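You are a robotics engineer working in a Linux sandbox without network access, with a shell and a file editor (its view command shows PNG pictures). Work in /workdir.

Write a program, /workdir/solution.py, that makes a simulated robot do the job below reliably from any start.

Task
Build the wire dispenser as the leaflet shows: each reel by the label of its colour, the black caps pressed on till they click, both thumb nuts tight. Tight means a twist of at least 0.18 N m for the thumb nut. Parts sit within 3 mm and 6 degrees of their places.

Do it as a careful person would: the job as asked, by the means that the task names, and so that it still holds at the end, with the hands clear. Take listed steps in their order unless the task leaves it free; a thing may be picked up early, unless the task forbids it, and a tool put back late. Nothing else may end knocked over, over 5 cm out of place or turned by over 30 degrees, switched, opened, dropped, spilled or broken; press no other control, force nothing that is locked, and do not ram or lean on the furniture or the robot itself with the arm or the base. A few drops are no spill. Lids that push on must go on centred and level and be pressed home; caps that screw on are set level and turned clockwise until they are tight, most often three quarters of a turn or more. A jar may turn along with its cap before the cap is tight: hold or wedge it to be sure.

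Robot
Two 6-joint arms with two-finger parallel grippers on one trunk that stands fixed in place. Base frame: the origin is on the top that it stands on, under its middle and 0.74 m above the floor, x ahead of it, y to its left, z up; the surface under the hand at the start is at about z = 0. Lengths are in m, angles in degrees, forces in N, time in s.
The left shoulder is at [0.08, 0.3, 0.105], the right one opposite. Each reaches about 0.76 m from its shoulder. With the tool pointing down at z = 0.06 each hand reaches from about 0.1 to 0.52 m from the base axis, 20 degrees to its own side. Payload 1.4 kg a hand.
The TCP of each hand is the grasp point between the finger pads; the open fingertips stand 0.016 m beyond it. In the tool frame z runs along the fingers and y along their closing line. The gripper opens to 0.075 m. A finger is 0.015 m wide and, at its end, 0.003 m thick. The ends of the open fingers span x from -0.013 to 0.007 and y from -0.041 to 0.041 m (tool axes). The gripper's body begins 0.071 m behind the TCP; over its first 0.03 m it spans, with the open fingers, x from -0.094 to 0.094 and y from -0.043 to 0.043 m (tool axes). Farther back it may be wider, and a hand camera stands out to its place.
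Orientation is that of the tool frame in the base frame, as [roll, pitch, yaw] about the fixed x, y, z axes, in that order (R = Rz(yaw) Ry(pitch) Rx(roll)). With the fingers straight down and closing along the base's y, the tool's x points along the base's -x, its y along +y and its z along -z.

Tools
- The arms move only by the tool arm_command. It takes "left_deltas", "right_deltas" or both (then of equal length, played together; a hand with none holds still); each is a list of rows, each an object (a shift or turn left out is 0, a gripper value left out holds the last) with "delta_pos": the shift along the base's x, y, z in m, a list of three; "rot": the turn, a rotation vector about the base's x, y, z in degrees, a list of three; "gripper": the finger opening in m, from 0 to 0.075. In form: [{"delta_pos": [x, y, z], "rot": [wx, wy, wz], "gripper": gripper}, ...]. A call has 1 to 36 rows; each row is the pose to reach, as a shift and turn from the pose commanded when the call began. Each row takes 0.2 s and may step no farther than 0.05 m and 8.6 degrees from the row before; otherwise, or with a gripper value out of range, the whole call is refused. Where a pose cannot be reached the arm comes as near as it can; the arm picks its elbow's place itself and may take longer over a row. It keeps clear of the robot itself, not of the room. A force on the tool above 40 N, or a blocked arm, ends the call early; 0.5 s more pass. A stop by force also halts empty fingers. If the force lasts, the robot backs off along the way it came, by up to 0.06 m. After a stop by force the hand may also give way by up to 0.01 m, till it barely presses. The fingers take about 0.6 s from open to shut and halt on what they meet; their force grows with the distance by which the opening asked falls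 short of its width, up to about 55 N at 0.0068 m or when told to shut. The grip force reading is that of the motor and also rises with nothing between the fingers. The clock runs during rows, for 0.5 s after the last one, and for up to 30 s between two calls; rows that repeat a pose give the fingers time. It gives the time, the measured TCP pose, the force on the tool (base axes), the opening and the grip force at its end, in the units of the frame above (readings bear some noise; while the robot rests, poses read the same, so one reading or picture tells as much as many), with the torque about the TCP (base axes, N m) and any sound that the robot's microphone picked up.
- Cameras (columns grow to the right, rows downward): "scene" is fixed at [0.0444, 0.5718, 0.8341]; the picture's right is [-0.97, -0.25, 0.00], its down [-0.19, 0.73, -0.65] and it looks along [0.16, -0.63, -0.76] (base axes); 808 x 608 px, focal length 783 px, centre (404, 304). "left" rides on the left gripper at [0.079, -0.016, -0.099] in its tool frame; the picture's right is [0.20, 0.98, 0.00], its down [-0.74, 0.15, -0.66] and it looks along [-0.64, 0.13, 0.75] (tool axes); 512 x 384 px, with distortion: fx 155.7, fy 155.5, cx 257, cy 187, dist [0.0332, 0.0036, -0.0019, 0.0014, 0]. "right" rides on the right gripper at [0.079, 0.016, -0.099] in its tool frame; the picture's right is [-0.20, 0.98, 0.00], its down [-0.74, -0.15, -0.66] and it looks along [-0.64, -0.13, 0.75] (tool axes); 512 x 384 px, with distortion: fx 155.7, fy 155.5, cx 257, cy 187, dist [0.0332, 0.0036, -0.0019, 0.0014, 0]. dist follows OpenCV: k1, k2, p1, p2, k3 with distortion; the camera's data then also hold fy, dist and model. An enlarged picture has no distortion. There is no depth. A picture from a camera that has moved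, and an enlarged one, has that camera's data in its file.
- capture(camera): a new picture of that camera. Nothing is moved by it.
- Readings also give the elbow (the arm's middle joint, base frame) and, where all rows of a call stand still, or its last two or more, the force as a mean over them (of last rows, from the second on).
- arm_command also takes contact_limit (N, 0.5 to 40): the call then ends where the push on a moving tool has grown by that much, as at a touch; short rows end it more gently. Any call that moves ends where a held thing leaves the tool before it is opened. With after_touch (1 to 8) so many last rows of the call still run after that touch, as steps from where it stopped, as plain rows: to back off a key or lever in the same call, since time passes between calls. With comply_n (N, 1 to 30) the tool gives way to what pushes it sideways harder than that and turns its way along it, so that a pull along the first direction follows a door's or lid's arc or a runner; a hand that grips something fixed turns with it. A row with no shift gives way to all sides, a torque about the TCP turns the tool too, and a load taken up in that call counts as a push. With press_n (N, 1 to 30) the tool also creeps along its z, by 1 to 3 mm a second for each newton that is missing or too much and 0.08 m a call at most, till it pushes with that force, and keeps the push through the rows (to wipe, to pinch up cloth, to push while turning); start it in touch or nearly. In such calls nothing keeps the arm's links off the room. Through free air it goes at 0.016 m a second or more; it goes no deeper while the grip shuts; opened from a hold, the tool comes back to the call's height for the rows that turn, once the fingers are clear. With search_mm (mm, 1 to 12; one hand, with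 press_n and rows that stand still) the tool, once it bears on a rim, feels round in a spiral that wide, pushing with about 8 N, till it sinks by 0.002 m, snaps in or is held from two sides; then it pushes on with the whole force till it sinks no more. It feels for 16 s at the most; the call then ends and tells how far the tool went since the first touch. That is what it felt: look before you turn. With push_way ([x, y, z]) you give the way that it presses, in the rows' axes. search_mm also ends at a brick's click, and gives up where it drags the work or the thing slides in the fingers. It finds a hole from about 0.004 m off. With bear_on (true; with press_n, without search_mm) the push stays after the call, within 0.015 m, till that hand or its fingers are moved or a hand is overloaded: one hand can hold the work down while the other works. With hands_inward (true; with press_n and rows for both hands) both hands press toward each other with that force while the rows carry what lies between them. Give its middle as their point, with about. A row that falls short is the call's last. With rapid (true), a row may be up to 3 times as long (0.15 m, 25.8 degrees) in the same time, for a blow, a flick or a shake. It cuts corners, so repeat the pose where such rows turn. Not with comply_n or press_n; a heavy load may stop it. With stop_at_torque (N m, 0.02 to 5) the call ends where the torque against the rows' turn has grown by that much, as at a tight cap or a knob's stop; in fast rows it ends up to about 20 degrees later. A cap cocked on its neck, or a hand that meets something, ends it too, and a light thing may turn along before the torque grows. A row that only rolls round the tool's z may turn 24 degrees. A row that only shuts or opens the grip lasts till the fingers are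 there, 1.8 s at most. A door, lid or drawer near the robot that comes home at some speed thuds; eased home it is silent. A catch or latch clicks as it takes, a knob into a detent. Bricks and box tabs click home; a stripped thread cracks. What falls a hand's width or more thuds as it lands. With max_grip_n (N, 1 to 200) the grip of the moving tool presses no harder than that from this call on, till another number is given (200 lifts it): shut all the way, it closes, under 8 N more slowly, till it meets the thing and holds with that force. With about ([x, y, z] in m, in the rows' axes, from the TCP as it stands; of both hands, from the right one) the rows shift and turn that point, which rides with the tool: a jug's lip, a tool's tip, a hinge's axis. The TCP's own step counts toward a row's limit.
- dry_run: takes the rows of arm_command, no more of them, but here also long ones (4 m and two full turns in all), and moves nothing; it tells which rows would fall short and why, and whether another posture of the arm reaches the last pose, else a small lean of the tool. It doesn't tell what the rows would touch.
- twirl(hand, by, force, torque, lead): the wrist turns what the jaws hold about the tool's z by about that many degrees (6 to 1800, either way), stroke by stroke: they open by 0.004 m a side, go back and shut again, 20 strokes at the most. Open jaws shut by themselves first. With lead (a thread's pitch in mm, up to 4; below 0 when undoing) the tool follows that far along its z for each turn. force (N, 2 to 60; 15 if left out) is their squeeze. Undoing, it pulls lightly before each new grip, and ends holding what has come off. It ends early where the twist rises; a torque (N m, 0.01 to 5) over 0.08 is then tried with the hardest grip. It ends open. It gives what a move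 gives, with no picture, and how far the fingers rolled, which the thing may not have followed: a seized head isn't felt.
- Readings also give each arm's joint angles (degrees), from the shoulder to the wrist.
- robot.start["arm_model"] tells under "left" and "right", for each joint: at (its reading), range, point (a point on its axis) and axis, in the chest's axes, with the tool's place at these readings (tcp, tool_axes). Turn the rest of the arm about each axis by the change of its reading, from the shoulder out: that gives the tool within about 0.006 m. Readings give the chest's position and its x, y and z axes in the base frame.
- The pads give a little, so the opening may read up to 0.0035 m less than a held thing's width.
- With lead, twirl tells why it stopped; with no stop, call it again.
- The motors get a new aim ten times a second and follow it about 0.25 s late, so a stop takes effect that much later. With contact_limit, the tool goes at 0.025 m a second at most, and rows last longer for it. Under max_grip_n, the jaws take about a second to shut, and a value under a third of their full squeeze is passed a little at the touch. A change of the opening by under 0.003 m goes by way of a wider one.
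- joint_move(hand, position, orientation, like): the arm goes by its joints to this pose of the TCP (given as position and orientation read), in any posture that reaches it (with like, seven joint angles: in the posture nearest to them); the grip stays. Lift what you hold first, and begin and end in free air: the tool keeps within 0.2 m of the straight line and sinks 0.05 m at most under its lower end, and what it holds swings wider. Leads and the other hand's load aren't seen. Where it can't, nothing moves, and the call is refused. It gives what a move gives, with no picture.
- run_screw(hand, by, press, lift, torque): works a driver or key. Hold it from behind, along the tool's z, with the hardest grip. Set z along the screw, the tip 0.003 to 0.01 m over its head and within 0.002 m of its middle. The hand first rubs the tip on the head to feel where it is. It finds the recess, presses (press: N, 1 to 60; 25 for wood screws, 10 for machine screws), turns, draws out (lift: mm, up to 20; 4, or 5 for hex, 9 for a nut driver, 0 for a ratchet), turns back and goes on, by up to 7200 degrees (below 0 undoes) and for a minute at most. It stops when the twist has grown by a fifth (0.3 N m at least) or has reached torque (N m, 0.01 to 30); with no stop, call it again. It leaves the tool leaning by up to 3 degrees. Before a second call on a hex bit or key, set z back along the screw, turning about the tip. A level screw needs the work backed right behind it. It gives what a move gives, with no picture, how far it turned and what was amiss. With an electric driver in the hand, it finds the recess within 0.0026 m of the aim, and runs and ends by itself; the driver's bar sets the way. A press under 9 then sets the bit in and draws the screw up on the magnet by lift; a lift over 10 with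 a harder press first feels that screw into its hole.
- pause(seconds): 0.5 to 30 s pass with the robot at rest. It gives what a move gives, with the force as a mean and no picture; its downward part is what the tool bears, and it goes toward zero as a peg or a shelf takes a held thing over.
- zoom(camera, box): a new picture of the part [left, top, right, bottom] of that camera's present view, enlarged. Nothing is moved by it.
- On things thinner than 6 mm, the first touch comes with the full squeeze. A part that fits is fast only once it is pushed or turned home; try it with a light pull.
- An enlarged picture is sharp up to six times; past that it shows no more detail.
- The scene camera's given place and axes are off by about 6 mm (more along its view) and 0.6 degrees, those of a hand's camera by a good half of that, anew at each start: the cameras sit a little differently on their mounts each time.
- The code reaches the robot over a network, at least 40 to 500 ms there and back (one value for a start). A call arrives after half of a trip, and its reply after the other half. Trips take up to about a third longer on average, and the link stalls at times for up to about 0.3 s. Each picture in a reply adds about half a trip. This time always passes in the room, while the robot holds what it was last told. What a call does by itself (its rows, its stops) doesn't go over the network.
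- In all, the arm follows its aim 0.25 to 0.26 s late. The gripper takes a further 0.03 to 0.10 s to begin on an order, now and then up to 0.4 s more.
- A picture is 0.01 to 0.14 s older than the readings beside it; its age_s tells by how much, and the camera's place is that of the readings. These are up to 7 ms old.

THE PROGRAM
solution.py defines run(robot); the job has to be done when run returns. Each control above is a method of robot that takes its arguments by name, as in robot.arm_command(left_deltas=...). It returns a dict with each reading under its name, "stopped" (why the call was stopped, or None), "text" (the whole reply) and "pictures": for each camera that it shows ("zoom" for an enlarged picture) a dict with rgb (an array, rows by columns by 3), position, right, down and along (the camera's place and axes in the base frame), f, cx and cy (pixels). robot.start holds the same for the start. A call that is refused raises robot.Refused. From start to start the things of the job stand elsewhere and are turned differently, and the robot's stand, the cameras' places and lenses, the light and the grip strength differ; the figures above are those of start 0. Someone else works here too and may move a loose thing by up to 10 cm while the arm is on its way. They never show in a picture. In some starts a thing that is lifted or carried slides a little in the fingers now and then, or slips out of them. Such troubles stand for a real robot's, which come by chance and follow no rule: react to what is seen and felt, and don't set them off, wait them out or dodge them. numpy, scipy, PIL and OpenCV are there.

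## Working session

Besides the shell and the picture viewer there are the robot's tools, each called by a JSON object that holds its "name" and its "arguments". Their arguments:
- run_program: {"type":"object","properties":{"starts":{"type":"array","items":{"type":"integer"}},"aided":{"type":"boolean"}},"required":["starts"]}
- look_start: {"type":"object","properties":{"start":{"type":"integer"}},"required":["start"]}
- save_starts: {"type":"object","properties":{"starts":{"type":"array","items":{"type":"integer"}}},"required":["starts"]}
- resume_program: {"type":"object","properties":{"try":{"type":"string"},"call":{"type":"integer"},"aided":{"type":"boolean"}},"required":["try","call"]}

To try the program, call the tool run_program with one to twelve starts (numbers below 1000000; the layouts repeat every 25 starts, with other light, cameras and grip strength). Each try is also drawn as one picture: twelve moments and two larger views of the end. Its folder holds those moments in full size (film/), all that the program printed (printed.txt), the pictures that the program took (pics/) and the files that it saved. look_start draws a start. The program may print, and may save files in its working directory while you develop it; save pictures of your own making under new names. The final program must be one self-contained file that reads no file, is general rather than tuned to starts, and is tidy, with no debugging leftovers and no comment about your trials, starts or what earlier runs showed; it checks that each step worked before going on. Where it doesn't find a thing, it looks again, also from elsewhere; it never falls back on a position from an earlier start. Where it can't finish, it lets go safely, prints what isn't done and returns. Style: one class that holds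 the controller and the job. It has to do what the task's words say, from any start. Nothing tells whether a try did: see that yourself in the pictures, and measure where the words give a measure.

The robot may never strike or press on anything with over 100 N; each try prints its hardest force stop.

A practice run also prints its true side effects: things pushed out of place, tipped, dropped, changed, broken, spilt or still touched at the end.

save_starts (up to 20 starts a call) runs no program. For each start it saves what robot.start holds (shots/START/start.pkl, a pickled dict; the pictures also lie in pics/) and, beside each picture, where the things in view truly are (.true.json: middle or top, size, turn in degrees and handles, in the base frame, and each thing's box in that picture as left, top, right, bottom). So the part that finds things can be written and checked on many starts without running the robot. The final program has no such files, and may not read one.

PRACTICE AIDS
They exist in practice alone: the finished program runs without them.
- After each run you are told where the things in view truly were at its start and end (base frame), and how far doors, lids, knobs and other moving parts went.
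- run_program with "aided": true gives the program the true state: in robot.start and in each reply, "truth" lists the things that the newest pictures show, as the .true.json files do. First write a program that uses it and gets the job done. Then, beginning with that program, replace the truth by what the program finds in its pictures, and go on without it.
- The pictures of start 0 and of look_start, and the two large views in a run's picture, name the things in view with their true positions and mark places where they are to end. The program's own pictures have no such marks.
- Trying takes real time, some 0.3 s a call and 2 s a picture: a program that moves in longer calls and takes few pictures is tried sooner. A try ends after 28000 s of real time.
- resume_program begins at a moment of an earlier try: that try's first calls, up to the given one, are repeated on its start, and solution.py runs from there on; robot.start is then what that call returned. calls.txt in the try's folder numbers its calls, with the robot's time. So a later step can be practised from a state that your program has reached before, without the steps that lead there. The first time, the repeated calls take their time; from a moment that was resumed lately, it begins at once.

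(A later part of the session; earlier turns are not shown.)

```bash
cd /workdir && cat src/a_geometry.py src/b_vision.py src/c_parts.py
```

```text
"""Builds the wire dispenser shown on the leaflet.

The scene camera gives a map of the table.  Each arm is calibrated against the dispenser's
base, then fetches parts under its hand camera and lines them up with their pins by sight.
Lengths are in metres, poses are 4 x 4 matrices in the base frame.
"""
import itertools
from types import SimpleNamespace

import cv2
import numpy as np
from scipy.spatial.transform import Rotation

UP = np.array([0.0, 0.0, 1.0])
HANDS = ("right", "left")
JOINTS = [0, 1, 3, 4, 5, 6]                 # the entries of a joint reading that are real joints

# The hand, in tool axes.
FULL_OPENING = 0.075
FINGERTIP = np.array([0.002, 0.0, 0.0155])  # midway between the tip corners that the camera sees
FINGER = [(0.016, -0.0084, 0.0022, 0.003), (0.0, -0.022, 0.004, 0.006),         # z, least x, most x, thickness
          (-0.014, -0.03, 0.006, 0.0115), (-0.028, -0.035, 0.008, 0.018)]
WIND_UP = np.radians([0.3, -1.0, -0.9, 1.6, 1.2, 1.6])      # more than each joint's play; it lifts the tool
JOINT_MARGIN = np.radians([5, 5, 16, 2.5, 8, 6])
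LEANS = (-30, -20, -10, 0, 6, 12, 18, 24, 30, 36, 41)
GRIP_FORCE = 30
NUT_TORQUE = 0.26
STROKE = 90                                 # the hand turns a nut from this far left to this far right

# The dispenser's base.  Its frame lies in the middle of its top face, x towards the spindles.
BASE_TOP = 0.018
BASE_HALF = (0.095, 0.130)
SPINDLES = [(0.048, y) for y in (0.085, 0.0, -0.085)]
PINS = [(-0.041, 0.0), (-0.064, 0.029), (-0.064, -0.029)]
STUDS = [(-0.052, 0.062), (-0.052, -0.062)]
SCREWS = [(x, y) for x in (-0.083, 0.083) for y in (-0.118, 0.118)]
LABEL_X, LABEL_HALF = 0.003, (0.0086, 0.031)
COLLAR_RADIUS, COLLAR_TOP = 0.008, 0.015
SPINDLE_SHOULDER, SPINDLE_TOP, PIN_TOP, STUD_TOP = 0.039, 0.048, 0.015, 0.031


# ---------------------------------------------------------------- geometry and kinematics

def turn(vector):
    return cv2.Rodrigues(np.asarray(vector, float))[0]


def turn_vector(rotation):
    return Rotation.from_matrix(rotation).as_rotvec()


def frame(position=(0, 0, 0), rotation=np.eye(3)):
    pose = np.eye(4)
    pose[:3, :3], pose[:3, 3] = rotation, position
    return pose


def level_frame(position, yaw=0.0):
    return frame(position, turn(UP * np.radians(yaw)))


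def yaw_of(pose):
    return np.degrees(np.arctan2(pose[1, 0], pose[0, 0]))


def tilt_of(pose):
    return np.degrees(np.arccos(np.clip(pose[2, 2], -1, 1)))


def angle_between(pose, other):
    return np.degrees(np.arccos(np.clip((np.sum(pose[:3, :3] * other[:3, :3]) - 1) / 2, -1, 1)))


def place(pose, points):
    return np.asarray(points) @ pose[:3, :3].T + pose[:3, 3]


def nudged(pose, step, pivot):
    """The pose shifted by step[:3] and turned by step[3:] about the pivot."""
    rotation = turn(step[3:])
    return frame(pivot + step[:3] - rotation @ pivot, rotation) @ pose


def raised(pose, height):
    return frame(UP * height) @ pose


def swept(pose, pivot, degrees, count):
    """The poses that lead round the upright through the pivot."""
    return [nudged(pose, np.r_[0, 0, 0, UP * np.radians(degrees * k / count)], pivot) for k in range(1, count + 1)]


def tool_rotation(heading, lean):
    """Fingers down, leaning towards the heading, with the hand camera on the other side."""
    return turn(UP * np.radians(heading)) @ turn([0, -np.radians(lean), 0]) @ np.diag([-1.0, 1, -1])


def forward(arm, angles):
    """The tool pose and each joint's axis and point at these joint angles."""
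    motion, axes, points = np.eye(4), [], []
    for axis, point, change in zip(arm.axes, arm.points, angles - arm.home_angles):
        axes.append(motion[:3, :3] @ axis)
        points.append(motion[:3, :3] @ point + motion[:3, 3])
        rotation = turn(axis * change)
        motion = motion @ frame(point - rotation @ point, rotation)
    return motion @ arm.home_pose, np.array(axes), np.array(points)


def joint_twists(axes, points, pivot):
    return np.vstack([np.cross(axes, pivot - points).T, axes.T])


def inverse(arm, pose, angles=None):
    """Joint angles for a tool pose, whatever the joint limits; None beyond the arm's length."""
    if angles is None:
        angles = arm.home_angles.copy()
        out = pose[:2, 3] - arm.points[0, :2]
        azimuth = np.arctan2(out[1], out[0])
        roll = (np.arctan2(-pose[0, 1], pose[1, 1]) - azimuth + np.pi) % (2 * np.pi) - np.pi
        angles[:] = azimuth * arm.axes[0, 2], 0.4, 1.3, 1.3, np.pi / 2, roll * arm.axes[5, 2]
    weight = np.array([1, 1, 1, 0.2, 0.2, 0.2])
    for _ in range(14):
        now, axes, points = forward(arm, angles)
        spin = cv2.Rodrigues(pose[:3, :3] @ now[:3, :3].T)[0].ravel()
        error = np.r_[pose[:3, 3] - now[:3, 3], spin] * weight
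        if np.abs(error).max() < 1e-5:
            return angles
        jacobian = joint_twists(axes, points, now[:3, 3]) * weight[:, None]
        step = np.linalg.solve(jacobian.T @ jacobian + 1e-6 * np.eye(6), jacobian.T @ error)
        angles = angles + step * min(1.0, 0.5 / np.abs(step).max())
    return None


def within_limits(arm, angles):
    return np.clip(angles, arm.limits[:, 0] + JOINT_MARGIN + arm.offsets, arm.limits[:, 1] - JOINT_MARGIN + arm.offsets)


def reaches(arm, pose):
    """Whether the arm can truly take this pose, with some room left in every joint."""
    angles = inverse(arm, pose)
    return angles is not None and np.allclose(angles, within_limits(arm, angles))


def clearance(arm, pose, opening):
    """How far the hand keeps from the robot's own body at this pose; -inf if it is out of reach."""
    if not reaches(arm, pose):
        return -np.inf
    read, _, joints = forward(arm, inverse(arm, pose) - arm.offsets)
    balls = np.array([(0.08, -0.019 * np.sign(joints[0, 1]), -0.119, 0.022)] + [      # x, y, z and radius
        (x, side * y, z, radius) for side in (-1, 1) for x, y, z, radius in
        ((-0.004, opening / 2 - 0.003, 0.001, 0.018), (0, opening / 2 + 0.017, -0.06, 0.017), (-0.05, 0.033, -0.068, 0.038))])
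    balls, radii = place(read, balls[:, :3]), balls[:, 3]
    rods = [(joints[1], joints[2], 0.041), (0 * UP, 0.3 * UP, 0.033)]           # the upper arm and the trunk
    for foot in joints[0] * np.array([[1, 1, 0], [1, -1, 0]]):
        rods += [(foot, foot + 0.122 * UP, 0.047), (foot + [0, -0.07, 0.045], foot + [0, 0.07, 0.045], 0.039)]
    gaps = []
    for start, end, radius in rods:
        share = np.clip((balls - start) @ (end - start) / np.sum((end - start) ** 2), 0, 1)
        gaps.append(np.linalg.norm(balls - start - np.outer(share, end - start), axis=1) - radius - radii)
    return np.min(gaps)


def azimuth_of(arm, point):
    out = point[:2] - arm.points[0, :2]
    return np.degrees(np.arctan2(out[1], out[0]))


def distance_of(arm, point):
    return np.linalg.norm(point[..., :2] - arm.points[0, :2], axis=-1)


def outwards(arm, pose, length):
    """The pose moved away from the arm's foot."""
    out = np.r_[pose[:2, 3] - arm.points[0, :2], 0]
    return frame(length * out / np.linalg.norm(out)) @ pose


def wrapped(degrees, period=360):
    return (degrees + period / 2) % period - period / 2


def box_corners(pose, half, height):
    return place(pose, [(a * half[0], b * half[1], z) for a in (-1, 1) for b in (-1, 1) for z in (0, height)])


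def rows_along(path):
    """The rows of an arm command that lead from the path's first pose through the others."""
    return [{"delta_pos": (pose[:3, 3] - path[0][:3, 3]).tolist(),
             "rot": np.degrees(turn_vector(pose[:3, :3] @ path[0][:3, :3].T)).tolist()} for pose in path[1:]]


def hand_points(opening):
    """Points on the fingers, the gripper's body, its camera and the wrist, in tool axes."""
    points = [(x, side * (opening / 2 + y), z) for z, least, most, thickness in FINGER
              for x in np.linspace(least, most, 3) for y in (0, thickness) for side in (-1, 1)]
    points += [(x, y, -0.062) for x in (-0.07, -0.03, 0.02) for y in (-0.05, 0, 0.05)]
    points += [(x, y, z) for x, z in ((0.06, -0.078), (0.095, -0.08), (0.12, -0.105)) for y in (-0.035, -0.012, 0.012, 0.035)]
    points += [(x, y, -0.13) for x in (-0.1, -0.044) for y in (-0.04, 0.04)]
    return np.array(points)


def grasp_pose(kind, position, heading, lean):
    """The tool pose that has the part's axis on the finger pads and the tips just above its underside."""
    rotation, (end, least, most, _) = tool_rotation(heading, lean), FINGER[0]
    contact = np.clip(kind.pad_x + 0.0001 * lean, -0.006, -0.0005)
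    droop = min(rotation[2, 0] * (x - contact) for x in (least, most))
    return frame(position + UP * (kind.tip_height - droop) - rotation @ [contact, 0, end], rotation)


# ---------------------------------------------------------------- pictures

def picture_pose(picture):
    axes = np.array([picture["right"], picture["down"], picture["along"]]).T
    return frame(picture["position"], Rotation.from_matrix(axes).as_matrix())


def make_view(picture, pose):
    return SimpleNamespace(rgb=picture["rgb"].astype(np.float32), pose=pose, lens=picture.get("dist"),
                           focal=np.array([picture["f"], picture.get("fy", picture["f"])]),
                           centre=np.array([picture["cx"], picture["cy"]]) - 0.5)


def project(view, points):
    local = (points - view.pose[:3, 3]) @ view.pose[:3, :3]
    flat = np.clip(local[..., :2] / np.maximum(local[..., 2:], 1e-4), -9, 9)
    if view.lens is not None:
        k1, k2, p1, p2 = view.lens[:4]
        x, y = flat[..., 0], flat[..., 1]
        r2 = x * x + y * y
        gain = 1 + k1 * r2 + k2 * r2 * r2
        flat = np.stack([x * gain + 2 * p1 * x * y + p2 * (r2 + 2 * x * x),
                         y * gain + 2 * p2 * x * y + p1 * (r2 + 2 * y * y)], -1)
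    return np.clip(flat * view.focal + view.centre, -9999, 9999)


def sample(view, pixels):
    """Colours at a two-dimensional array of pixels; NaN outside the picture."""
    pixels = pixels.astype(np.float32)
    return cv2.remap(view.rgb, pixels[..., 0], pixels[..., 1], cv2.INTER_LINEAR, borderValue=(np.nan,) * 3)


def ground_grid(centre, half, height, step):
    xs, ys = (centre[k] + np.arange(-half[k], half[k] + step / 2, step) for k in (0, 1))
    return np.stack([*np.meshgrid(xs, ys, indexing="ij"), np.full((len(xs), len(ys)), height)], -1)


def top_view(view, grid):
    return sample(view, project(view, grid))


def table_colour(colours):
    """The commonest colour among those that could be the table's pale wood."""
    colours = colours.reshape(-1, 3)
    red, green, blue = colours.T
    pale = (red > 1.25 * blue) & (green > 0.72 * red) & (green < 1.08 * red) & (red > 60)
    return np.median(colours[pale], 0) if pale.sum() > 200 else None


def shades(colours, table):
    """Logarithms of brightness, redness and blueness, each relative to the table."""
    logs = np.log((np.nan_to_num(colours, nan=0.0) + 4) / (table + 4))
    return np.stack([logs[..., 1], logs[..., 0] - logs[..., 1], logs[..., 2] - logs[..., 1]], -1)


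# ---------------------------------------------------------------- fitting outlines to edges

CONTRAST = {"blue": (-1, 0, 1), "green": (-1, 1, 0), "red": (1, -1, 0), "metal": (-0.3, 0, 1)}


def circle(centre, radius, count):
    angles = np.arange(count) * 2 * np.pi / count
    outward = np.c_[np.cos(angles), np.sin(angles), np.zeros(count)]
    return np.asarray(centre) + radius * outward, outward


def rectangle(centre, half, step):
    points, outward = [], []
    for axis, side in itertools.product((0, 1), (-1, 1)):
        normal, along = np.eye(3)[axis] * side, np.eye(3)[1 - axis]
        reach = half[1 - axis] - 0.002
        for shift in np.linspace(-reach, reach, int(2 * reach / step) + 2):
            points.append(np.asarray(centre) + normal * half[axis] + along * shift)
            outward.append(normal)
    return np.array(points), np.array(outward)


def outline(*curves):
    """Joins curves (points, outward directions, colour weights that fall outwards)."""
    return SimpleNamespace(points=np.vstack([c[0] for c in curves]), outward=np.vstack([c[1] for c in curves]),
                           contrast=np.vstack([np.tile(c[2], (len(c[0]), 1)) for c in curves]).astype(float))


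def base_outline(labels):
    curves = [(*rectangle((LABEL_X, y, 0.0003), LABEL_HALF, 0.003), CONTRAST[colour])
              for colour, (_, y) in zip(labels, SPINDLES)]
    curves += [(*circle((x, y, 0.0005), 0.004, 16), CONTRAST["metal"]) for x, y in SCREWS]
    curves += [(*circle((x, y, COLLAR_TOP), COLLAR_RADIUS, 24), CONTRAST["metal"]) for x, y in STUDS]
    return outline(*curves)


def find_edges(view, shape, pose, reach):
    """For each outline point, the strongest edge within reach along its normal in the picture.

    Returns edge pixels, normals, pixels per metre and which points have an edge at all.
    """
    pixels = project(view, place(pose, shape.points))
    along = project(view, place(pose, shape.points + 1e-4 * np.cross(shape.outward, UP))) - pixels
    normals = along[:, ::-1] * [-1, 1] / (np.linalg.norm(along, axis=1, keepdims=True) + 1e-12)
    scale = ((project(view, place(pose, shape.points + 1e-4 * shape.outward)) - pixels) * normals).sum(1) / 1e-4
    normals, scale = normals * np.sign(scale)[:, None], np.abs(scale) + 1e-6
    span = np.clip(reach * scale, 2, 30)
    count = int(2 * span.max()) + 4
    steps = np.arange(-count, count + 1) * 0.5
    colours = sample(view, pixels[:, None] + steps[None, :, None] * normals[:, None])
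    drop = np.nan_to_num(colours[:, :-4] + colours[:, 1:-3] - colours[:, 3:-1] - colours[:, 4:]) / 2
    drop /= np.nan_to_num(colours[:, 2:-2]).mean((1, 2), keepdims=True) + 10
    either_way = ~shape.contrast.any(1, keepdims=True)
    strength = np.where(either_way, np.linalg.norm(drop, axis=2), (drop * shape.contrast[:, None]).sum(2))
    steps, rows = steps[2:-2], np.arange(len(pixels))
    best = np.where(np.abs(steps) <= span[:, None], strength, -9).argmax(1)
    before, peak, after = (strength[rows, best + k] for k in (-1, 0, 1))
    shift = steps[best] + 0.5 * np.clip(0.5 * (before - after) / np.minimum(before - 2 * peak + after, -1e-6), -0.5, 0.5)
    found = (peak > 0.06) & (peak >= before) & (peak >= after) & np.isfinite(colours[:, count, 0])
    return pixels + shift[:, None] * normals, normals, scale, found


def fit_outline(views, shape, guess, pivot, doubt, reaches_out, start=None, rough=0.0):
    """Fits an outline's pose to the views.

    doubt holds the guess's standard deviations (shifts of the pivot, then turns).  The result
    has the pose, its covariance and which outline points lie on an edge.
    """
    prior, step = np.diag(np.asarray(doubt, float) ** -2), np.zeros(6) if start is None else start.copy()
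    for reach in reaches_out:
        edges = [find_edges(view, shape, nudged(guess, step, pivot), reach) for view in views]
        pixel = np.concatenate([1 / edge[2] for edge in edges])
        found = np.concatenate([edge[3] for edge in edges])
        noise = 0.5 * pixel + 0.00005 + rough

        def misses(at):
            points = place(nudged(guess, at, pivot), shape.points)
            return pixel * np.concatenate([((project(view, points) - edge[0]) * edge[1]).sum(1)
                                           for view, edge in zip(views, edges)])

        miss = misses(step)
        jacobian = np.array([(misses(step + 1e-6 * axis) - miss) / 1e-6 for axis in np.eye(6)]).T
        for _ in range(4):
            weight = found / (1 + (miss / np.maximum(noise, reach / 4)) ** 2) ** 2 / (2 * noise + reach / 4) ** 2
            information = jacobian.T @ (jacobian * weight[:, None]) + prior
            change = -np.linalg.solve(information, jacobian.T @ (weight * miss) + prior @ step)
            step, miss = step + change, miss + jacobian @ change
    on_edge = (found & (np.abs(miss) < 2 * noise)).reshape(len(views), -1).any(0)
    return SimpleNamespace(pose=nudged(guess, step, pivot), on_edge=on_edge, step=step,
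                           covariance=np.linalg.inv(information - prior + 1e-3 * prior))


# ---------------------------------------------------------------- finding the dispenser's base

def label_maps(colours, table):
    _, redness, blueness = np.moveaxis(shades(colours, table), -1, 0)
    return {"blue": np.clip((blueness - 0.6) * 4, 0, 1) * (redness < -0.3),
            "green": np.clip((-redness - 0.4) * 4, 0, 1) * (blueness < 0.45),
            "red": np.clip((redness - 0.5) * 4, 0, 1) * (blueness > 0.1)}


def match_labels(view, table, centre, half, yaws, orders):
    """The best match of the row of three labels: its score, level pose and order of colours."""
    step = 0.002
    grid = ground_grid(centre, np.add(half, 0.13), BASE_TOP, step)
    maps = {name: cv2.dilate(m.astype(np.float32), np.ones((2, 2))) for name, m in label_maps(top_view(view, grid), table).items()}
    best = (-np.inf, None, None)
    for yaw in yaws:
        scores = {}
        for slot, (_, y) in enumerate(SPINDLES):
            corners = [(LABEL_X + a * LABEL_HALF[0], y + b * LABEL_HALF[1], 0) for a, b in ((1, 1), (1, -1), (-1, -1), (-1, 1))]
            mask = np.zeros((131, 131), np.float32)
            cv2.fillPoly(mask, [np.round(place(level_frame((0, 0, 0), yaw), corners)[:, 1::-1] / step + 65).astype(np.int32)], 1)
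            mask = (1.7 * mask - 0.7 * cv2.dilate(mask, np.ones((9, 9)))) / mask.sum()
            for colour in {order[slot] for order in orders}:
                scores[slot, colour] = cv2.matchTemplate(maps[colour], mask, cv2.TM_CCORR)
        for order in orders:
            _, score, _, (column, row) = cv2.minMaxLoc(sum(scores[key] for key in enumerate(order)) / 3)
            if score > best[0]:
                best = (score, level_frame(grid[row + 65, column + 65], yaw), order)
    return best


def find_fingertips(view, opening):
    """The point FINGERTIP in camera axes, from a view in tool axes; None if the tips are unclear."""
    brightness = cv2.GaussianBlur(view.rgb[..., 0], (0, 0), 1.0)
    across = np.array([0, opening / 2 + 0.0022, 0])
    rays = []
    for side in (1, -1):
        tip, shaft = project(view, FINGERTIP + side * across + np.array([[0, 0, 0], [-0.003, side * 0.006, -0.03]]))
        column, row = np.round(shaft).astype(int)
        if not (4 < row < brightness.shape[0] - 4 and 4 < column < brightness.shape[1] - 4):
            return None
        dark = np.median(brightness[row - 4:row + 5, column - 4:column + 5])
        light = np.percentile(brightness[:max(int(tip[1]), 20)], 30)
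        mask = cv2.morphologyEx((brightness < (dark + light) / 2).astype(np.uint8), cv2.MORPH_OPEN, np.ones((3, 3)))
        parts = cv2.connectedComponents(mask)[1]
        pixels = np.argwhere(parts == parts[row, column])[:, ::-1]
        pixels = pixels[np.linalg.norm(pixels - tip, axis=1) < 0.016 * view.focal[0] / 0.14]
        if not mask[row, column] or light < 1.5 * dark or len(pixels) < 50:
            return None
        extent = pixels @ ((tip - shaft) / np.linalg.norm(tip - shaft))
        end = pixels[extent > extent.max() - 3]
        if len(end) > 45:
            return None
        rays.append(np.r_[(end.mean(0) - view.centre) / view.focal, 1])
    depths = np.linalg.lstsq(np.c_[rays[0], -rays[1]], 2 * across @ view.pose[:3, :3], rcond=None)[0]
    middle = (depths[0] * rays[0] + depths[1] * rays[1]) / 2
    return middle if np.linalg.norm(place(view.pose, middle) - FINGERTIP) < 0.015 else None


# ---------------------------------------------------------------- finding the loose parts

def part_kind(name, profile, ring, shade, contrast, **more):
    """A part's frame lies in the middle of its underside.

    profile holds its corners (radius, height) in millimetres, shade the limits of its colour,
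    and ring the radius of a circle that shows on its top.
    """
    profile = np.array(profile) / 1000
    fields = dict(opening=2 * profile[:, 0].max() + 0.011, length=0.0, rest=0.0, rough=0.0, tip_height=0.002, pad_x=-0.003, rings=[(0.0, 0.0)])
    return SimpleNamespace(name=name, profile=profile, radius=profile[:, 0].max(), height=profile[:, 1].max(),
                           ring=ring, shade=np.array(shade).T, contrast=contrast, **{**fields, **more})


BARE_TABLE = np.array([(-1.3, 0.6), (-0.11, 0.14), (-0.22, 0.2)]).T
ANY_WOOD = np.array([(-2.2, 0.6), (-0.11, 0.55), (-0.25, 0.28)]).T
WASHER = part_kind("felt washer", [(20, 0.5), (20, 7.5), (19.4, 8)], 0.00575,
                   [(-1.4, 0.1), (-0.42, -0.04), (0.24, 0.8)], (-1, 0, 1), tip_height=0.0015)
CAP = part_kind("black cap", [(11, 0.1), (11, 12), (9, 16)], 0.009,
                [(-4, -0.45), (-0.45, 0.05), (0.12, 0.9)], (-1, 0, 0.7), tip_height=0.0035)
ROLLER = part_kind("nylon roller", [(12, 0.4), (12, 13.4), (11.4, 14)], 0.0033,
                   [(-0.35, 1.2), (-0.34, -0.02), (0.2, 0.7)], (-0.5, 0, 1))
NUT = part_kind("thumb nut", [(12.9, 5.1), (12.9, 12.9), (11.9, 14)], 0.0033,
                [(-1.2, 0.6), (-0.12, 0.3), (-3, -0.24)], (0.5, 0, -1), rough=0.0003, tip_height=0.003, pad_x=-0.001)
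GUARD = part_kind("guard", [(17, 0.3), (17, 5.7), (16.7, 6)], 0.0035, [(-1.5, 0.2), (0.26, 0.9), (-3, -0.16)], (1, -0.5, -1),
                  length=0.156, rest=0.012, tip_height=0.0003, rings=[(0.062, 0.0), (-0.062, 0.0)])
REELS = {colour: part_kind(colour + " reel", [(28, 0.4), (28, 29.4), (27.4, 30)], 0.006, [(-2.5, 0.6), *shade], CONTRAST[colour])
         for colour, shade in (("blue", [(-2, -0.33), (0.75, 3)]), ("green", [(-2, -0.48), (-1, 0.45)]), ("red", [(0.52, 3), (0.05, 1)]))}

KINDS = [WASHER, *REELS.values(), CAP, ROLLER, GUARD, NUT]


def extent(kind):
    """Half the part's length and half its width."""
    return np.array([max(kind.length / 2, kind.radius), kind.radius])


def covers(kind, pose, points, margin):
    """Which points lie over the part, or within the margin of it."""
    local = place(np.linalg.inv(pose), points)[..., :2]
    if kind.length:
        return (np.abs(local) < extent(kind) + margin).all(-1)
    return np.linalg.norm(local, axis=-1) < kind.radius + margin


def rim(kind, step):
    if kind.length:
        return rectangle((0, 0, 0), extent(kind), 2 * step)
    return circle((0, 0, 0), kind.radius, max(int(2 * np.pi * kind.radius / step), 16))


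def likeness(limits, colours, table):
    """How well each colour lies within the limits of shade, from 0 to 1."""
    shade, softness = shades(colours, table), np.array([0.3, 0.1, 0.14])
    margin = np.minimum(shade - limits[0], limits[1] - shade) / softness
    return (np.clip(0.5 + margin, 0, 1).prod(-1) * np.isfinite(colours[..., 0])).astype(np.float32)


def spot_parts(view, table, kind, centre, half, floor, step=0.002):
    """Places where a silhouette of the part's shape and colour stands on the floor, best first."""
    pad = int((extent(kind)[0] + 0.012) / step)
    grids = [ground_grid(centre, np.add(half, pad * step), floor + z, step) for z in (0, kind.profile[1, 1])]
    layers = [top_view(view, grid) for grid in grids]
    alike = [likeness(kind.shade, colours, table) for colours in layers]
    ground = BARE_TABLE if floor < BASE_TOP else ANY_WOOD
    bottom, top = ((1 - like) * (0.5 + 0.5 * likeness(ground, colours, table)) for like, colours in zip(alike, layers))
    spots = grids[0][pad:-pad, pad:-pad]
    away = spots[..., :2] - view.pose[:2, 3]

    def at(image, offset):
        row, column = pad + np.round(offset[:2] / step).astype(int)
        return image[row:row + spots.shape[0], column:column + spots.shape[1]]

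    scores = []
    yaws = np.arange(0, 180, 3) if kind.length else [0]
    for yaw in yaws if alike[1].max() > 0.5 else []:
        points, outward = (v @ turn(UP * np.radians(yaw)).T for v in rim(kind, 0.006))
        total = 0
        for point, normal in zip(points, outward):
            inside = at(alike[1], point - 0.0025 * normal) + at(alike[1], point - 0.33 * kind.radius * normal)
            beyond = point + 0.003 * normal
            total += inside / 2 * np.where(away @ normal[:2] > 0, at(top, beyond), at(bottom, beyond))
        scores.append(total / len(points))
    found, best = [], np.max(scores, 0) if scores else np.zeros((1, 1))
    while best.max() > 0.4 and len(found) < 6:
        cell = np.unravel_index(best.argmax(), best.shape)
        near = np.linalg.norm(spots - spots[cell], axis=-1) < max(1.8 * kind.radius, kind.length / 2)
        middle = spots[near & (best > best[cell] - 0.05)].mean(0)
        yaw = yaws[np.argmax([score[cell] for score in scores])]
        found.append(SimpleNamespace(kind=kind, score=best[cell], pose=level_frame(middle, yaw), failures=[]))
        best[near] = 0
    return found


def part_outline(kind, pose, camera, hidden=None):
    """The part's silhouette and rings as the camera sees them, less what hidden(points) marks."""
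    eye = place(np.linalg.inv(pose), camera)
    points, outward = rim(kind, 0.0015)
    corners = points[:, None] + (kind.profile[:, :1] - kind.radius) * outward[:, None] + kind.profile[:, 1:] * UP
    spread = ((corners - eye) * outward[:, None]).sum(-1) / (eye[2] - corners[..., 2])
    curves = [(corners[np.arange(len(points)), spread.argmax(1)], outward, kind.contrast)]
    curves += [(*circle((x, y, kind.height), kind.ring, max(int(kind.ring * 4000), 16)), (0, 0, 0)) for x, y in kind.rings]
    shape = outline(*curves)
    keep = slice(None) if hidden is None else ~hidden(place(pose, shape.points))
    return SimpleNamespace(**{name: values[keep] for name, values in vars(shape).items()})


def fit_part(views, kind, guess, doubt, hidden=None, reach=0.003):
    """Fits a part's pose; the result's share tells how much of its outline is truly there."""
    pivot, step = place(guess, (0, 0, kind.height / 2)), np.zeros(6)
    for reaches_out in ((reach, reach, 0.6 * reach), (0.0012, 0.0008, 0.0008)):
        shape = part_outline(kind, nudged(guess, step, pivot), views[0].pose[:3, 3], hidden)
        fit = fit_outline(views, shape, guess, pivot, doubt, reaches_out, step, kind.rough)
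        step = fit.step
    fit.share = fit.on_edge.mean()
    return fit
```

```bash
cd /workdir && cat src/d_robot.py
```

```text
# ---------------------------------------------------------------- the controller and the job

MAP_STEP = 0.003
MAP = ground_grid((0.35, -0.05), (0.45, 0.75), 0, MAP_STEP)
TILES = [(x, y) for x in (0.17, 0.38, 0.59) for y in (-0.57, -0.34, -0.11, 0.12, 0.35)]
TILE_HALF = (0.11, 0.12)


class DispenserBuilder:
    """Drives the robot through the leaflet's steps.  A step that cannot be done raises RuntimeError."""

    def __init__(self, robot):
        self.robot, self.reading = robot, robot.start
        self.arms = {hand: self.describe_arm(hand) for hand in HANDS}
        self.lenses = {name: make_view(picture, np.eye(4)) for name, picture in robot.start["pictures"].items()}
        self.scene_pose = picture_pose(robot.start["pictures"]["scene"])
        self.tables = {}                    # the table's colour in each camera
        self.base = self.base_guess = self.labels = self.base_shape = None
        self.sightings = []                 # hand camera fits of the base, for calibration
        self.bare = np.zeros(MAP.shape[:2], bool)       # where bare table has been seen
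        self.loose = []                     # parts believed to lie about
        self.decoys = []                    # places where a closer look showed no part
        self.fitted = []                    # parts that sit on the base
        self.held = None

    # ------------------------------------------------------------ readings and motion

    def describe_arm(self, hand):
        model, chest = self.robot.start["arm_model"][hand], np.array(self.robot.start["chest position"])
        axes = np.array(model["axis"])[JOINTS]
        home = frame(model["tcp"] + chest, Rotation.from_matrix(np.array(model["tool_axes"]).T).as_matrix())
        mount = np.linalg.inv(home) @ picture_pose(self.robot.start["pictures"][hand])
        return SimpleNamespace(
            axes=axes / np.linalg.norm(axes, axis=1, keepdims=True), points=np.array(model["point"])[JOINTS] + chest,
            home_angles=np.radians(model["at"])[JOINTS], home_pose=home, limits=np.radians(model["range"])[JOINTS],
            given_mount=mount, mount=mount, mount_error=np.zeros(6), offsets=np.zeros(6), tips=None, parked=False)

    def call(self, control, **arguments):
        reply = getattr(self.robot, control)(**arguments)
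        if "left_position" in reply:
            self.reading = reply
        return reply

    def read_pose(self, hand):
        rotation = Rotation.from_euler("xyz", self.reading[hand + "_orientation"], degrees=True)
        return frame(self.reading[hand + "_position"], rotation.as_matrix())

    def true_angles(self, hand, pose=None):
        """Calibrated joint angles.  They come from the pose, which is read more finely than they are."""
        arm, coarse = self.arms[hand], np.radians(self.reading[hand + "_joint angles"])[JOINTS]
        angles = inverse(arm, self.read_pose(hand) if pose is None else pose, coarse)
        return (coarse if angles is None else angles) + arm.offsets

    def tool(self, hand):
        return forward(self.arms[hand], self.true_angles(hand))[0]

    def opening(self, hand):
        return self.reading[hand + "_width"]

    def path_through(self, hand, poses, stride):
        """Poses, as the arm reads them, that lead through true poses and never dip below a straight line."""
        arm, angles = self.arms[hand], self.true_angles(hand)
        path = [forward(arm, angles - arm.offsets)[0]]
        for pose in poses:
            here, goal = forward(arm, angles)[0], inverse(arm, pose)
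            if goal is None:
                raise RuntimeError(f"the {hand} arm cannot reach {pose[:3, 3].round(3)}")
            straight, count = pose[:3, 3] - here[:3, 3], 1
            while True:
                steps = [path[-1]]
                for share in np.arange(1, count + 1) / count:
                    between = angles + share * (goal - angles)
                    error = here[:3, 3] + share * straight - forward(arm, between)[0][:3, 3]
                    error = error if np.linalg.norm(straight) < 0.13 else UP * max(error[2], 0)
                    steps.append(frame(error) @ forward(arm, between - arm.offsets)[0])
                excess = max(max(np.linalg.norm((b - a)[:3, 3]) / stride, angle_between(a, b) / 8) for a, b in zip(steps, steps[1:]))
                if excess <= 1 and (count > 1 or np.abs(goal - angles).max() < 0.5):
                    break
                count = int(count * max(excess, 1)) + 1
            path, angles = path + steps[1:], goal
        return path

    def move(self, hand, *poses, opening=None, stride=0.04, exact=False, **options):
        """Moves through the poses.

        An exact move ends with every joint turning its usual way, so that friction holds the
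        tool back by the same amount each time and drops out of the next move.
        """
        arm = self.arms[hand]
        arm.parked = False
        if exact:
            goal = inverse(arm, poses[-1])
            poses = (*poses[:-1], *(forward(arm, goal + share * WIND_UP)[0] for share in (1, 1, 0.6, 0.3, 0.1, 0)))
        path = self.path_through(hand, poses, stride)
        path += path[-1:] * 3                   # gives the soft joints time to arrive
        for first in range(0, len(path) - 1, 36):
            rows = rows_along(path[first:first + 37])
            if opening is not None:
                rows[0]["gripper"] = float(opening)
            reply = self.call("arm_command", **{hand + "_deltas": rows}, **options)
            if reply["stopped"] or "out of reach" in reply["text"]:
                break
        return reply

    def shift(self, hand, offset, **options):
        return self.move(hand, frame(offset) @ self.tool(hand), **options)

    def miss(self, hand, pose):
        """Where the fingertips are, from where the pose puts them."""
        return place(self.tool(hand), FINGERTIP) - place(pose, FINGERTIP)

    def settle(self, hand, pose, tolerance, tries=3):
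        """Comes down on a pose in free air; tells whether the fingertips ended near it."""
        for _ in range(tries):
            self.move(hand, pose, stride=0.02, exact=True)
            trace("    settle", (self.miss(hand, pose) * 1000).round(1))
            if np.linalg.norm(self.miss(hand, pose) * [1, 1, 0.5]) < tolerance:
                break
        return np.linalg.norm(self.miss(hand, pose)) < 0.004

    def grip(self, hand, opening, force=GRIP_FORCE):
        return self.call("arm_command", **{hand + "_deltas": [{"gripper": float(opening)}]}, max_grip_n=force)

    def overhead(self, hand, pose, height, farthest=1.0):
        """The pose with its fingertips at this height at least, changed so that the arm takes it with ease."""
        arm = self.arms[hand]
        distance = distance_of(arm, pose[:3, 3])
        pose = raised(outwards(arm, pose, np.clip(distance, 0.24, farthest) - distance), max(height - place(pose, FINGERTIP)[2], 0))
        while distance_of(arm, pose[:3, 3]) > 0.3 and not reaches(arm, pose):
            pose = outwards(arm, pose, -0.008)
        return forward(arm, within_limits(arm, inverse(arm, pose)))[0]

    def travel(self, hand, pose, opening=None, height=0.09):
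        """Goes up, across and down to the pose, with the other arm out of the way."""
        self.park(HANDS[1 - HANDS.index(hand)])
        self.swing(hand, pose, opening, height)

    def swing(self, hand, pose, opening, height):
        for _ in range(2):
            here = self.tool(hand)
            way = [self.overhead(hand, end, height) for end in (here, pose)]
            if np.linalg.norm(here[:2, 3] - pose[:2, 3]) > 0.1:
                way[1:1] = [self.overhead(hand, end, height, 0.4) for end in (here, pose)]
            self.move(hand, *way, pose, opening=opening, exact=True)
            if np.linalg.norm(self.miss(hand, pose)) < 0.02 or self.lost_grip():
                break

    def park(self, hand):
        arm = self.arms[hand]
        if not arm.parked:
            heading = 110.0 * np.sign(arm.points[0, 1])
            spot = place(level_frame(arm.points[0] * [1, 1, 0], heading), (0.35, 0, 0.15))
            self.swing(hand, frame(spot, tool_rotation(heading, 10)), None, 0.11)
            arm.parked = True

    # ------------------------------------------------------------ looking

    def look(self, camera, points=None):
        """A view with the camera's true pose; enlarged around the points, if any are given."""
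        if points is None:
            picture = self.call("capture", camera=camera)["pictures"][camera]
        else:
            lens = self.lenses[camera]
            lens.pose = self.camera_pose(camera)
            size, pixels = np.array(lens.rgb.shape[1::-1]), project(lens, np.asarray(points).reshape(-1, 3))
            low, high = np.clip(pixels.min(0), 0, size), np.clip(pixels.max(0), 0, size)
            half = size / 2 * np.clip(((high - low) / size).max(), 1 / 6, 0.95)
            middle = np.clip((low + high) / 2, half, size - half)
            box = np.r_[middle - half, middle + half].round().astype(int).tolist()
            picture = self.call("zoom", camera=camera, box=box)["pictures"]["zoom"]
        view = make_view(picture, self.camera_pose(camera, picture))
        if camera in HANDS:
            view.angles = self.true_angles(camera, self.pictured_pose(camera, picture)) - self.arms[camera].offsets
        if self.tables.get(camera) is None and points is None:
            self.tables[camera] = table_colour(top_view(view, ground_grid((0.3, view.pose[1, 3] * (camera in HANDS)), (0.2, 0.35), 0, 0.005)))
        return view

    def pictured_pose(self, hand, picture):
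        return picture_pose(picture) @ np.linalg.inv(self.arms[hand].given_mount)

    def camera_pose(self, camera, picture=None):
        if camera not in HANDS:
            return self.scene_pose
        arm = self.arms[camera]
        return forward(arm, self.true_angles(camera, picture and self.pictured_pose(camera, picture)))[0] @ arm.mount

    def look_over(self, point):
        """Brings the nearer hand's camera high over a point of the table; returns that hand."""
        hand = min(HANDS, key=lambda name: abs(distance_of(self.arms[name], point) - 0.3))
        arm = self.arms[hand]
        distance, azimuth = distance_of(arm, point), azimuth_of(arm, point)
        pose = frame(np.r_[point[:2], 0.14], tool_rotation(azimuth, np.interp(distance, (0.3, 0.6), (4, 25))))
        self.travel(hand, self.overhead(hand, pose, 0.12, 0.38), FULL_OPENING)
        return hand

    # ------------------------------------------------------------ the base and calibration

    def find_base(self):
        """Finds the base and the order of its labels; returns the scene camera's view of it, if it has one."""
        orders = list(itertools.permutations(REELS))
        for point in (None, (0.3, -0.2), (0.3, 0.1), (0.3, -0.4)):
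            camera = "scene" if point is None else self.look_over(np.array(point))
            view = self.look(camera)
            if self.tables[camera] is None:
                continue
            _, pose, self.labels = match_labels(view, self.tables[camera], (0.38, -0.05), (0.15, 0.4), range(-30, 31, 5), orders)
            self.base_shape = base_outline(self.labels)
            view = self.look(camera, box_corners(pose, np.add(BASE_HALF, 0.02), 0))
            fit = fit_outline([view], self.base_shape, pose, pose[:3, 3], [0.01] * 3 + [0.04, 0.04, 0.1], (0.005, 0.003, 0.002, 0.001, 0.001))
            trace("base", camera, self.labels, fit.on_edge.sum(), fit.pose[:3, 3], yaw_of(fit.pose))
            if fit.on_edge.mean() > 0.45:
                self.base = self.base_guess = level_frame(np.r_[fit.pose[:2, 3], BASE_TOP], yaw_of(fit.pose))
                return np.linalg.inv(fit.pose) @ view.pose if camera == "scene" else None
        raise RuntimeError("the dispenser's base was not found")

    def sight_base(self, hand, views, rough=False):
        """The fit of the base to these views of one moment, or None if they show too little of it."""
        pivot = place(views[0].pose @ np.linalg.inv(self.arms[hand].mount), FINGERTIP)
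        if rough:
            yaws = yaw_of(self.base) + np.arange(-8, 9, 2)
            guess = match_labels(views[0], self.tables[hand], self.base[:3, 3], (0.04, 0.04), yaws, [self.labels])[1]
            fit = fit_outline(views, self.base_shape, guess, guess[:3, 3], [0.01] * 3 + [0.06] * 3, (0.008, 0.008, 0.005, 0.003, 0.002, 0.001))
            fit = fit_outline(views, self.base_shape, fit.pose, pivot, [0.01] * 3 + [0.06] * 3, (0.003, 0.002, 0.001, 0.001))
        else:
            fit = fit_outline(views, self.base_shape, self.base, pivot, [0.002] * 3 + [0.006] * 3, (0.003, 0.003, 0.002, 0.001, 0.001))
        spread = np.sqrt(np.diag(fit.covariance))
        trace("sight", hand, fit.on_edge.sum(), fit.on_edge[-112:].sum(), (spread * 1000).round(2), (fit.step[:3] * 1000).round(1), np.degrees(fit.step[3:]).round(2))
        return fit if fit.on_edge.sum() > (130 if rough else 50) and spread[:3].max() < 0.003 else None

    def solve_calibration(self):
        """Fits the base's pose, the joints' offsets and the cameras' mounts to all that was seen."""
        doubt = np.r_[0.015, 0.015, 0.0005, 0.03, np.tile([0.03] * 6 + [0.005] * 6, 2)]
        for _ in range(4):
            origin = self.base[:3, 3]
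            state = np.concatenate([origin - self.base_guess[:3, 3], [np.radians(yaw_of(self.base) - yaw_of(self.base_guess))]]
                                   + [np.r_[arm.offsets, arm.mount_error] for arm in self.arms.values()])
            information, pull = np.diag(doubt ** -2), -state / doubt ** 2
            for first, (hand, arm) in zip((4, 16), self.arms.items()):
                for sighting in (sighting for sighting in self.sightings if sighting.hand == hand):
                    tool, axes, points = forward(arm, sighting.angles + arm.offsets)
                    tip, gap = place(tool, FINGERTIP), self.base @ sighting.camera @ np.linalg.inv(tool @ arm.mount)
                    error = np.r_[place(gap, tip) - tip, turn_vector(gap[:3, :3])]
                    jacobian = np.zeros((6, len(state)))
                    jacobian[:3, :3], jacobian[:, 3] = -np.eye(3), -np.r_[np.cross(UP, tip - origin), UP]
                    jacobian[:, first:first + 12] = np.c_[joint_twists(axes, points, tip), np.kron(np.eye(2), tool[:3, :3])]
                    weight = sighting.weight / max(1.0, np.sqrt(error @ sighting.weight @ error) / 4)
                    information += jacobian.T @ weight @ jacobian
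                    pull += jacobian.T @ weight @ error
                if arm.tips is not None:
                    shift = np.arange(first + 6, first + 9)
                    information[shift, shift] += 0.0003 ** -2
                    pull[shift] += (FINGERTIP - place(arm.mount, arm.tips)) / 0.0003 ** 2
            step = np.linalg.solve(information, pull)
            self.base = nudged(self.base, np.r_[step[:3], UP * step[3]], origin)
            for arm, change in zip(self.arms.values(), step[4:].reshape(2, 12)):
                arm.offsets, arm.mount_error = arm.offsets + change[:6], arm.mount_error + change[6:]
                arm.mount = nudged(arm.mount, change[6:], FINGERTIP)

    def calibration_poses(self, hand):
        """Varied poses from which the hand camera sees the whole base."""
        arm, middle, poses = self.arms[hand], self.base[:3, 3], []
        for back, side, swing, lean in ((0.06, 0, 0, 5), (0.02, 0.06, -50, 10), (0.02, -0.06, 50, 10), (0.04, 0, 0, 24),
                                        (0.14, 0, 0, -3), (0.07, -0.09, 65, 0), (0.07, 0.09, -65, 0)):
            heading = azimuth_of(arm, middle)
            spot = place(level_frame(middle * [1, 1, 0], heading), (-back, side, 0.12))
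            poses.append(self.overhead(hand, frame(spot, tool_rotation(heading + swing, lean)), 0.1))
        return [pose for pose in poses if reaches(arm, pose)]

    def calibrate(self, hand):
        """Learns where the arm and its fingers truly are by looking at the base from several sides."""
        arm, fingers, seen = self.arms[hand], [], 0
        self.park(HANDS[1 - HANDS.index(hand)])
        for number, pose in enumerate(self.calibration_poses(hand)):
            if number:
                self.move(hand, pose)
            else:
                self.travel(hand, pose, FULL_OPENING)
            wide = self.look(hand)
            views = [self.look(hand, box_corners(self.base, np.add(BASE_HALF, 0.01), 0)), wide]
            fit = self.sight_base(hand, views, rough=True) if self.tables[hand] is not None else None
            if fit is not None:
                seen += 1
                self.sightings.append(SimpleNamespace(
                    hand=hand, angles=wide.angles, camera=np.linalg.inv(fit.pose) @ views[0].pose, wide=wide,
                    weight=np.linalg.inv(fit.covariance + np.diag([0.0005] * 3 + [0.002] * 3) ** 2)))
            if arm.tips is None:
                view = make_view(self.call("zoom", camera=hand, box=[176, 130, 336, 250])["pictures"]["zoom"], arm.given_mount)
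                fingers.append(view.rgb)
                view.rgb = np.max(fingers, 0)       # the fingers stay dark while the background changes
                arm.tips = find_fingertips(view, self.opening(hand)) if len(fingers) > 2 else None
            self.solve_calibration()
        trace("calibrated", hand, np.degrees(arm.offsets).round(2), (arm.mount_error * 1000).round(1), arm.tips is not None and ((place(arm.mount, arm.tips) - FINGERTIP) * 1000).round(1), self.base[:3, 3].round(4), yaw_of(self.base))
        if arm.tips is None or seen < 3:
            raise RuntimeError(f"the {hand} arm could not be calibrated")

    def get_bearings(self):
        """Ties both arms and all cameras to the dispenser's base, and maps the table."""
        for hand in HANDS:
            self.park(hand)
        scene_from_base = self.find_base()
        for hand in HANDS:
            self.calibrate(hand)
        if scene_from_base is not None:
            self.scene_pose = self.base @ scene_from_base
        for sighting in self.sightings:
            sighting.wide.pose = self.base @ sighting.camera
            self.note_bare_table(sighting.hand, sighting.wide)
        self.survey()
```

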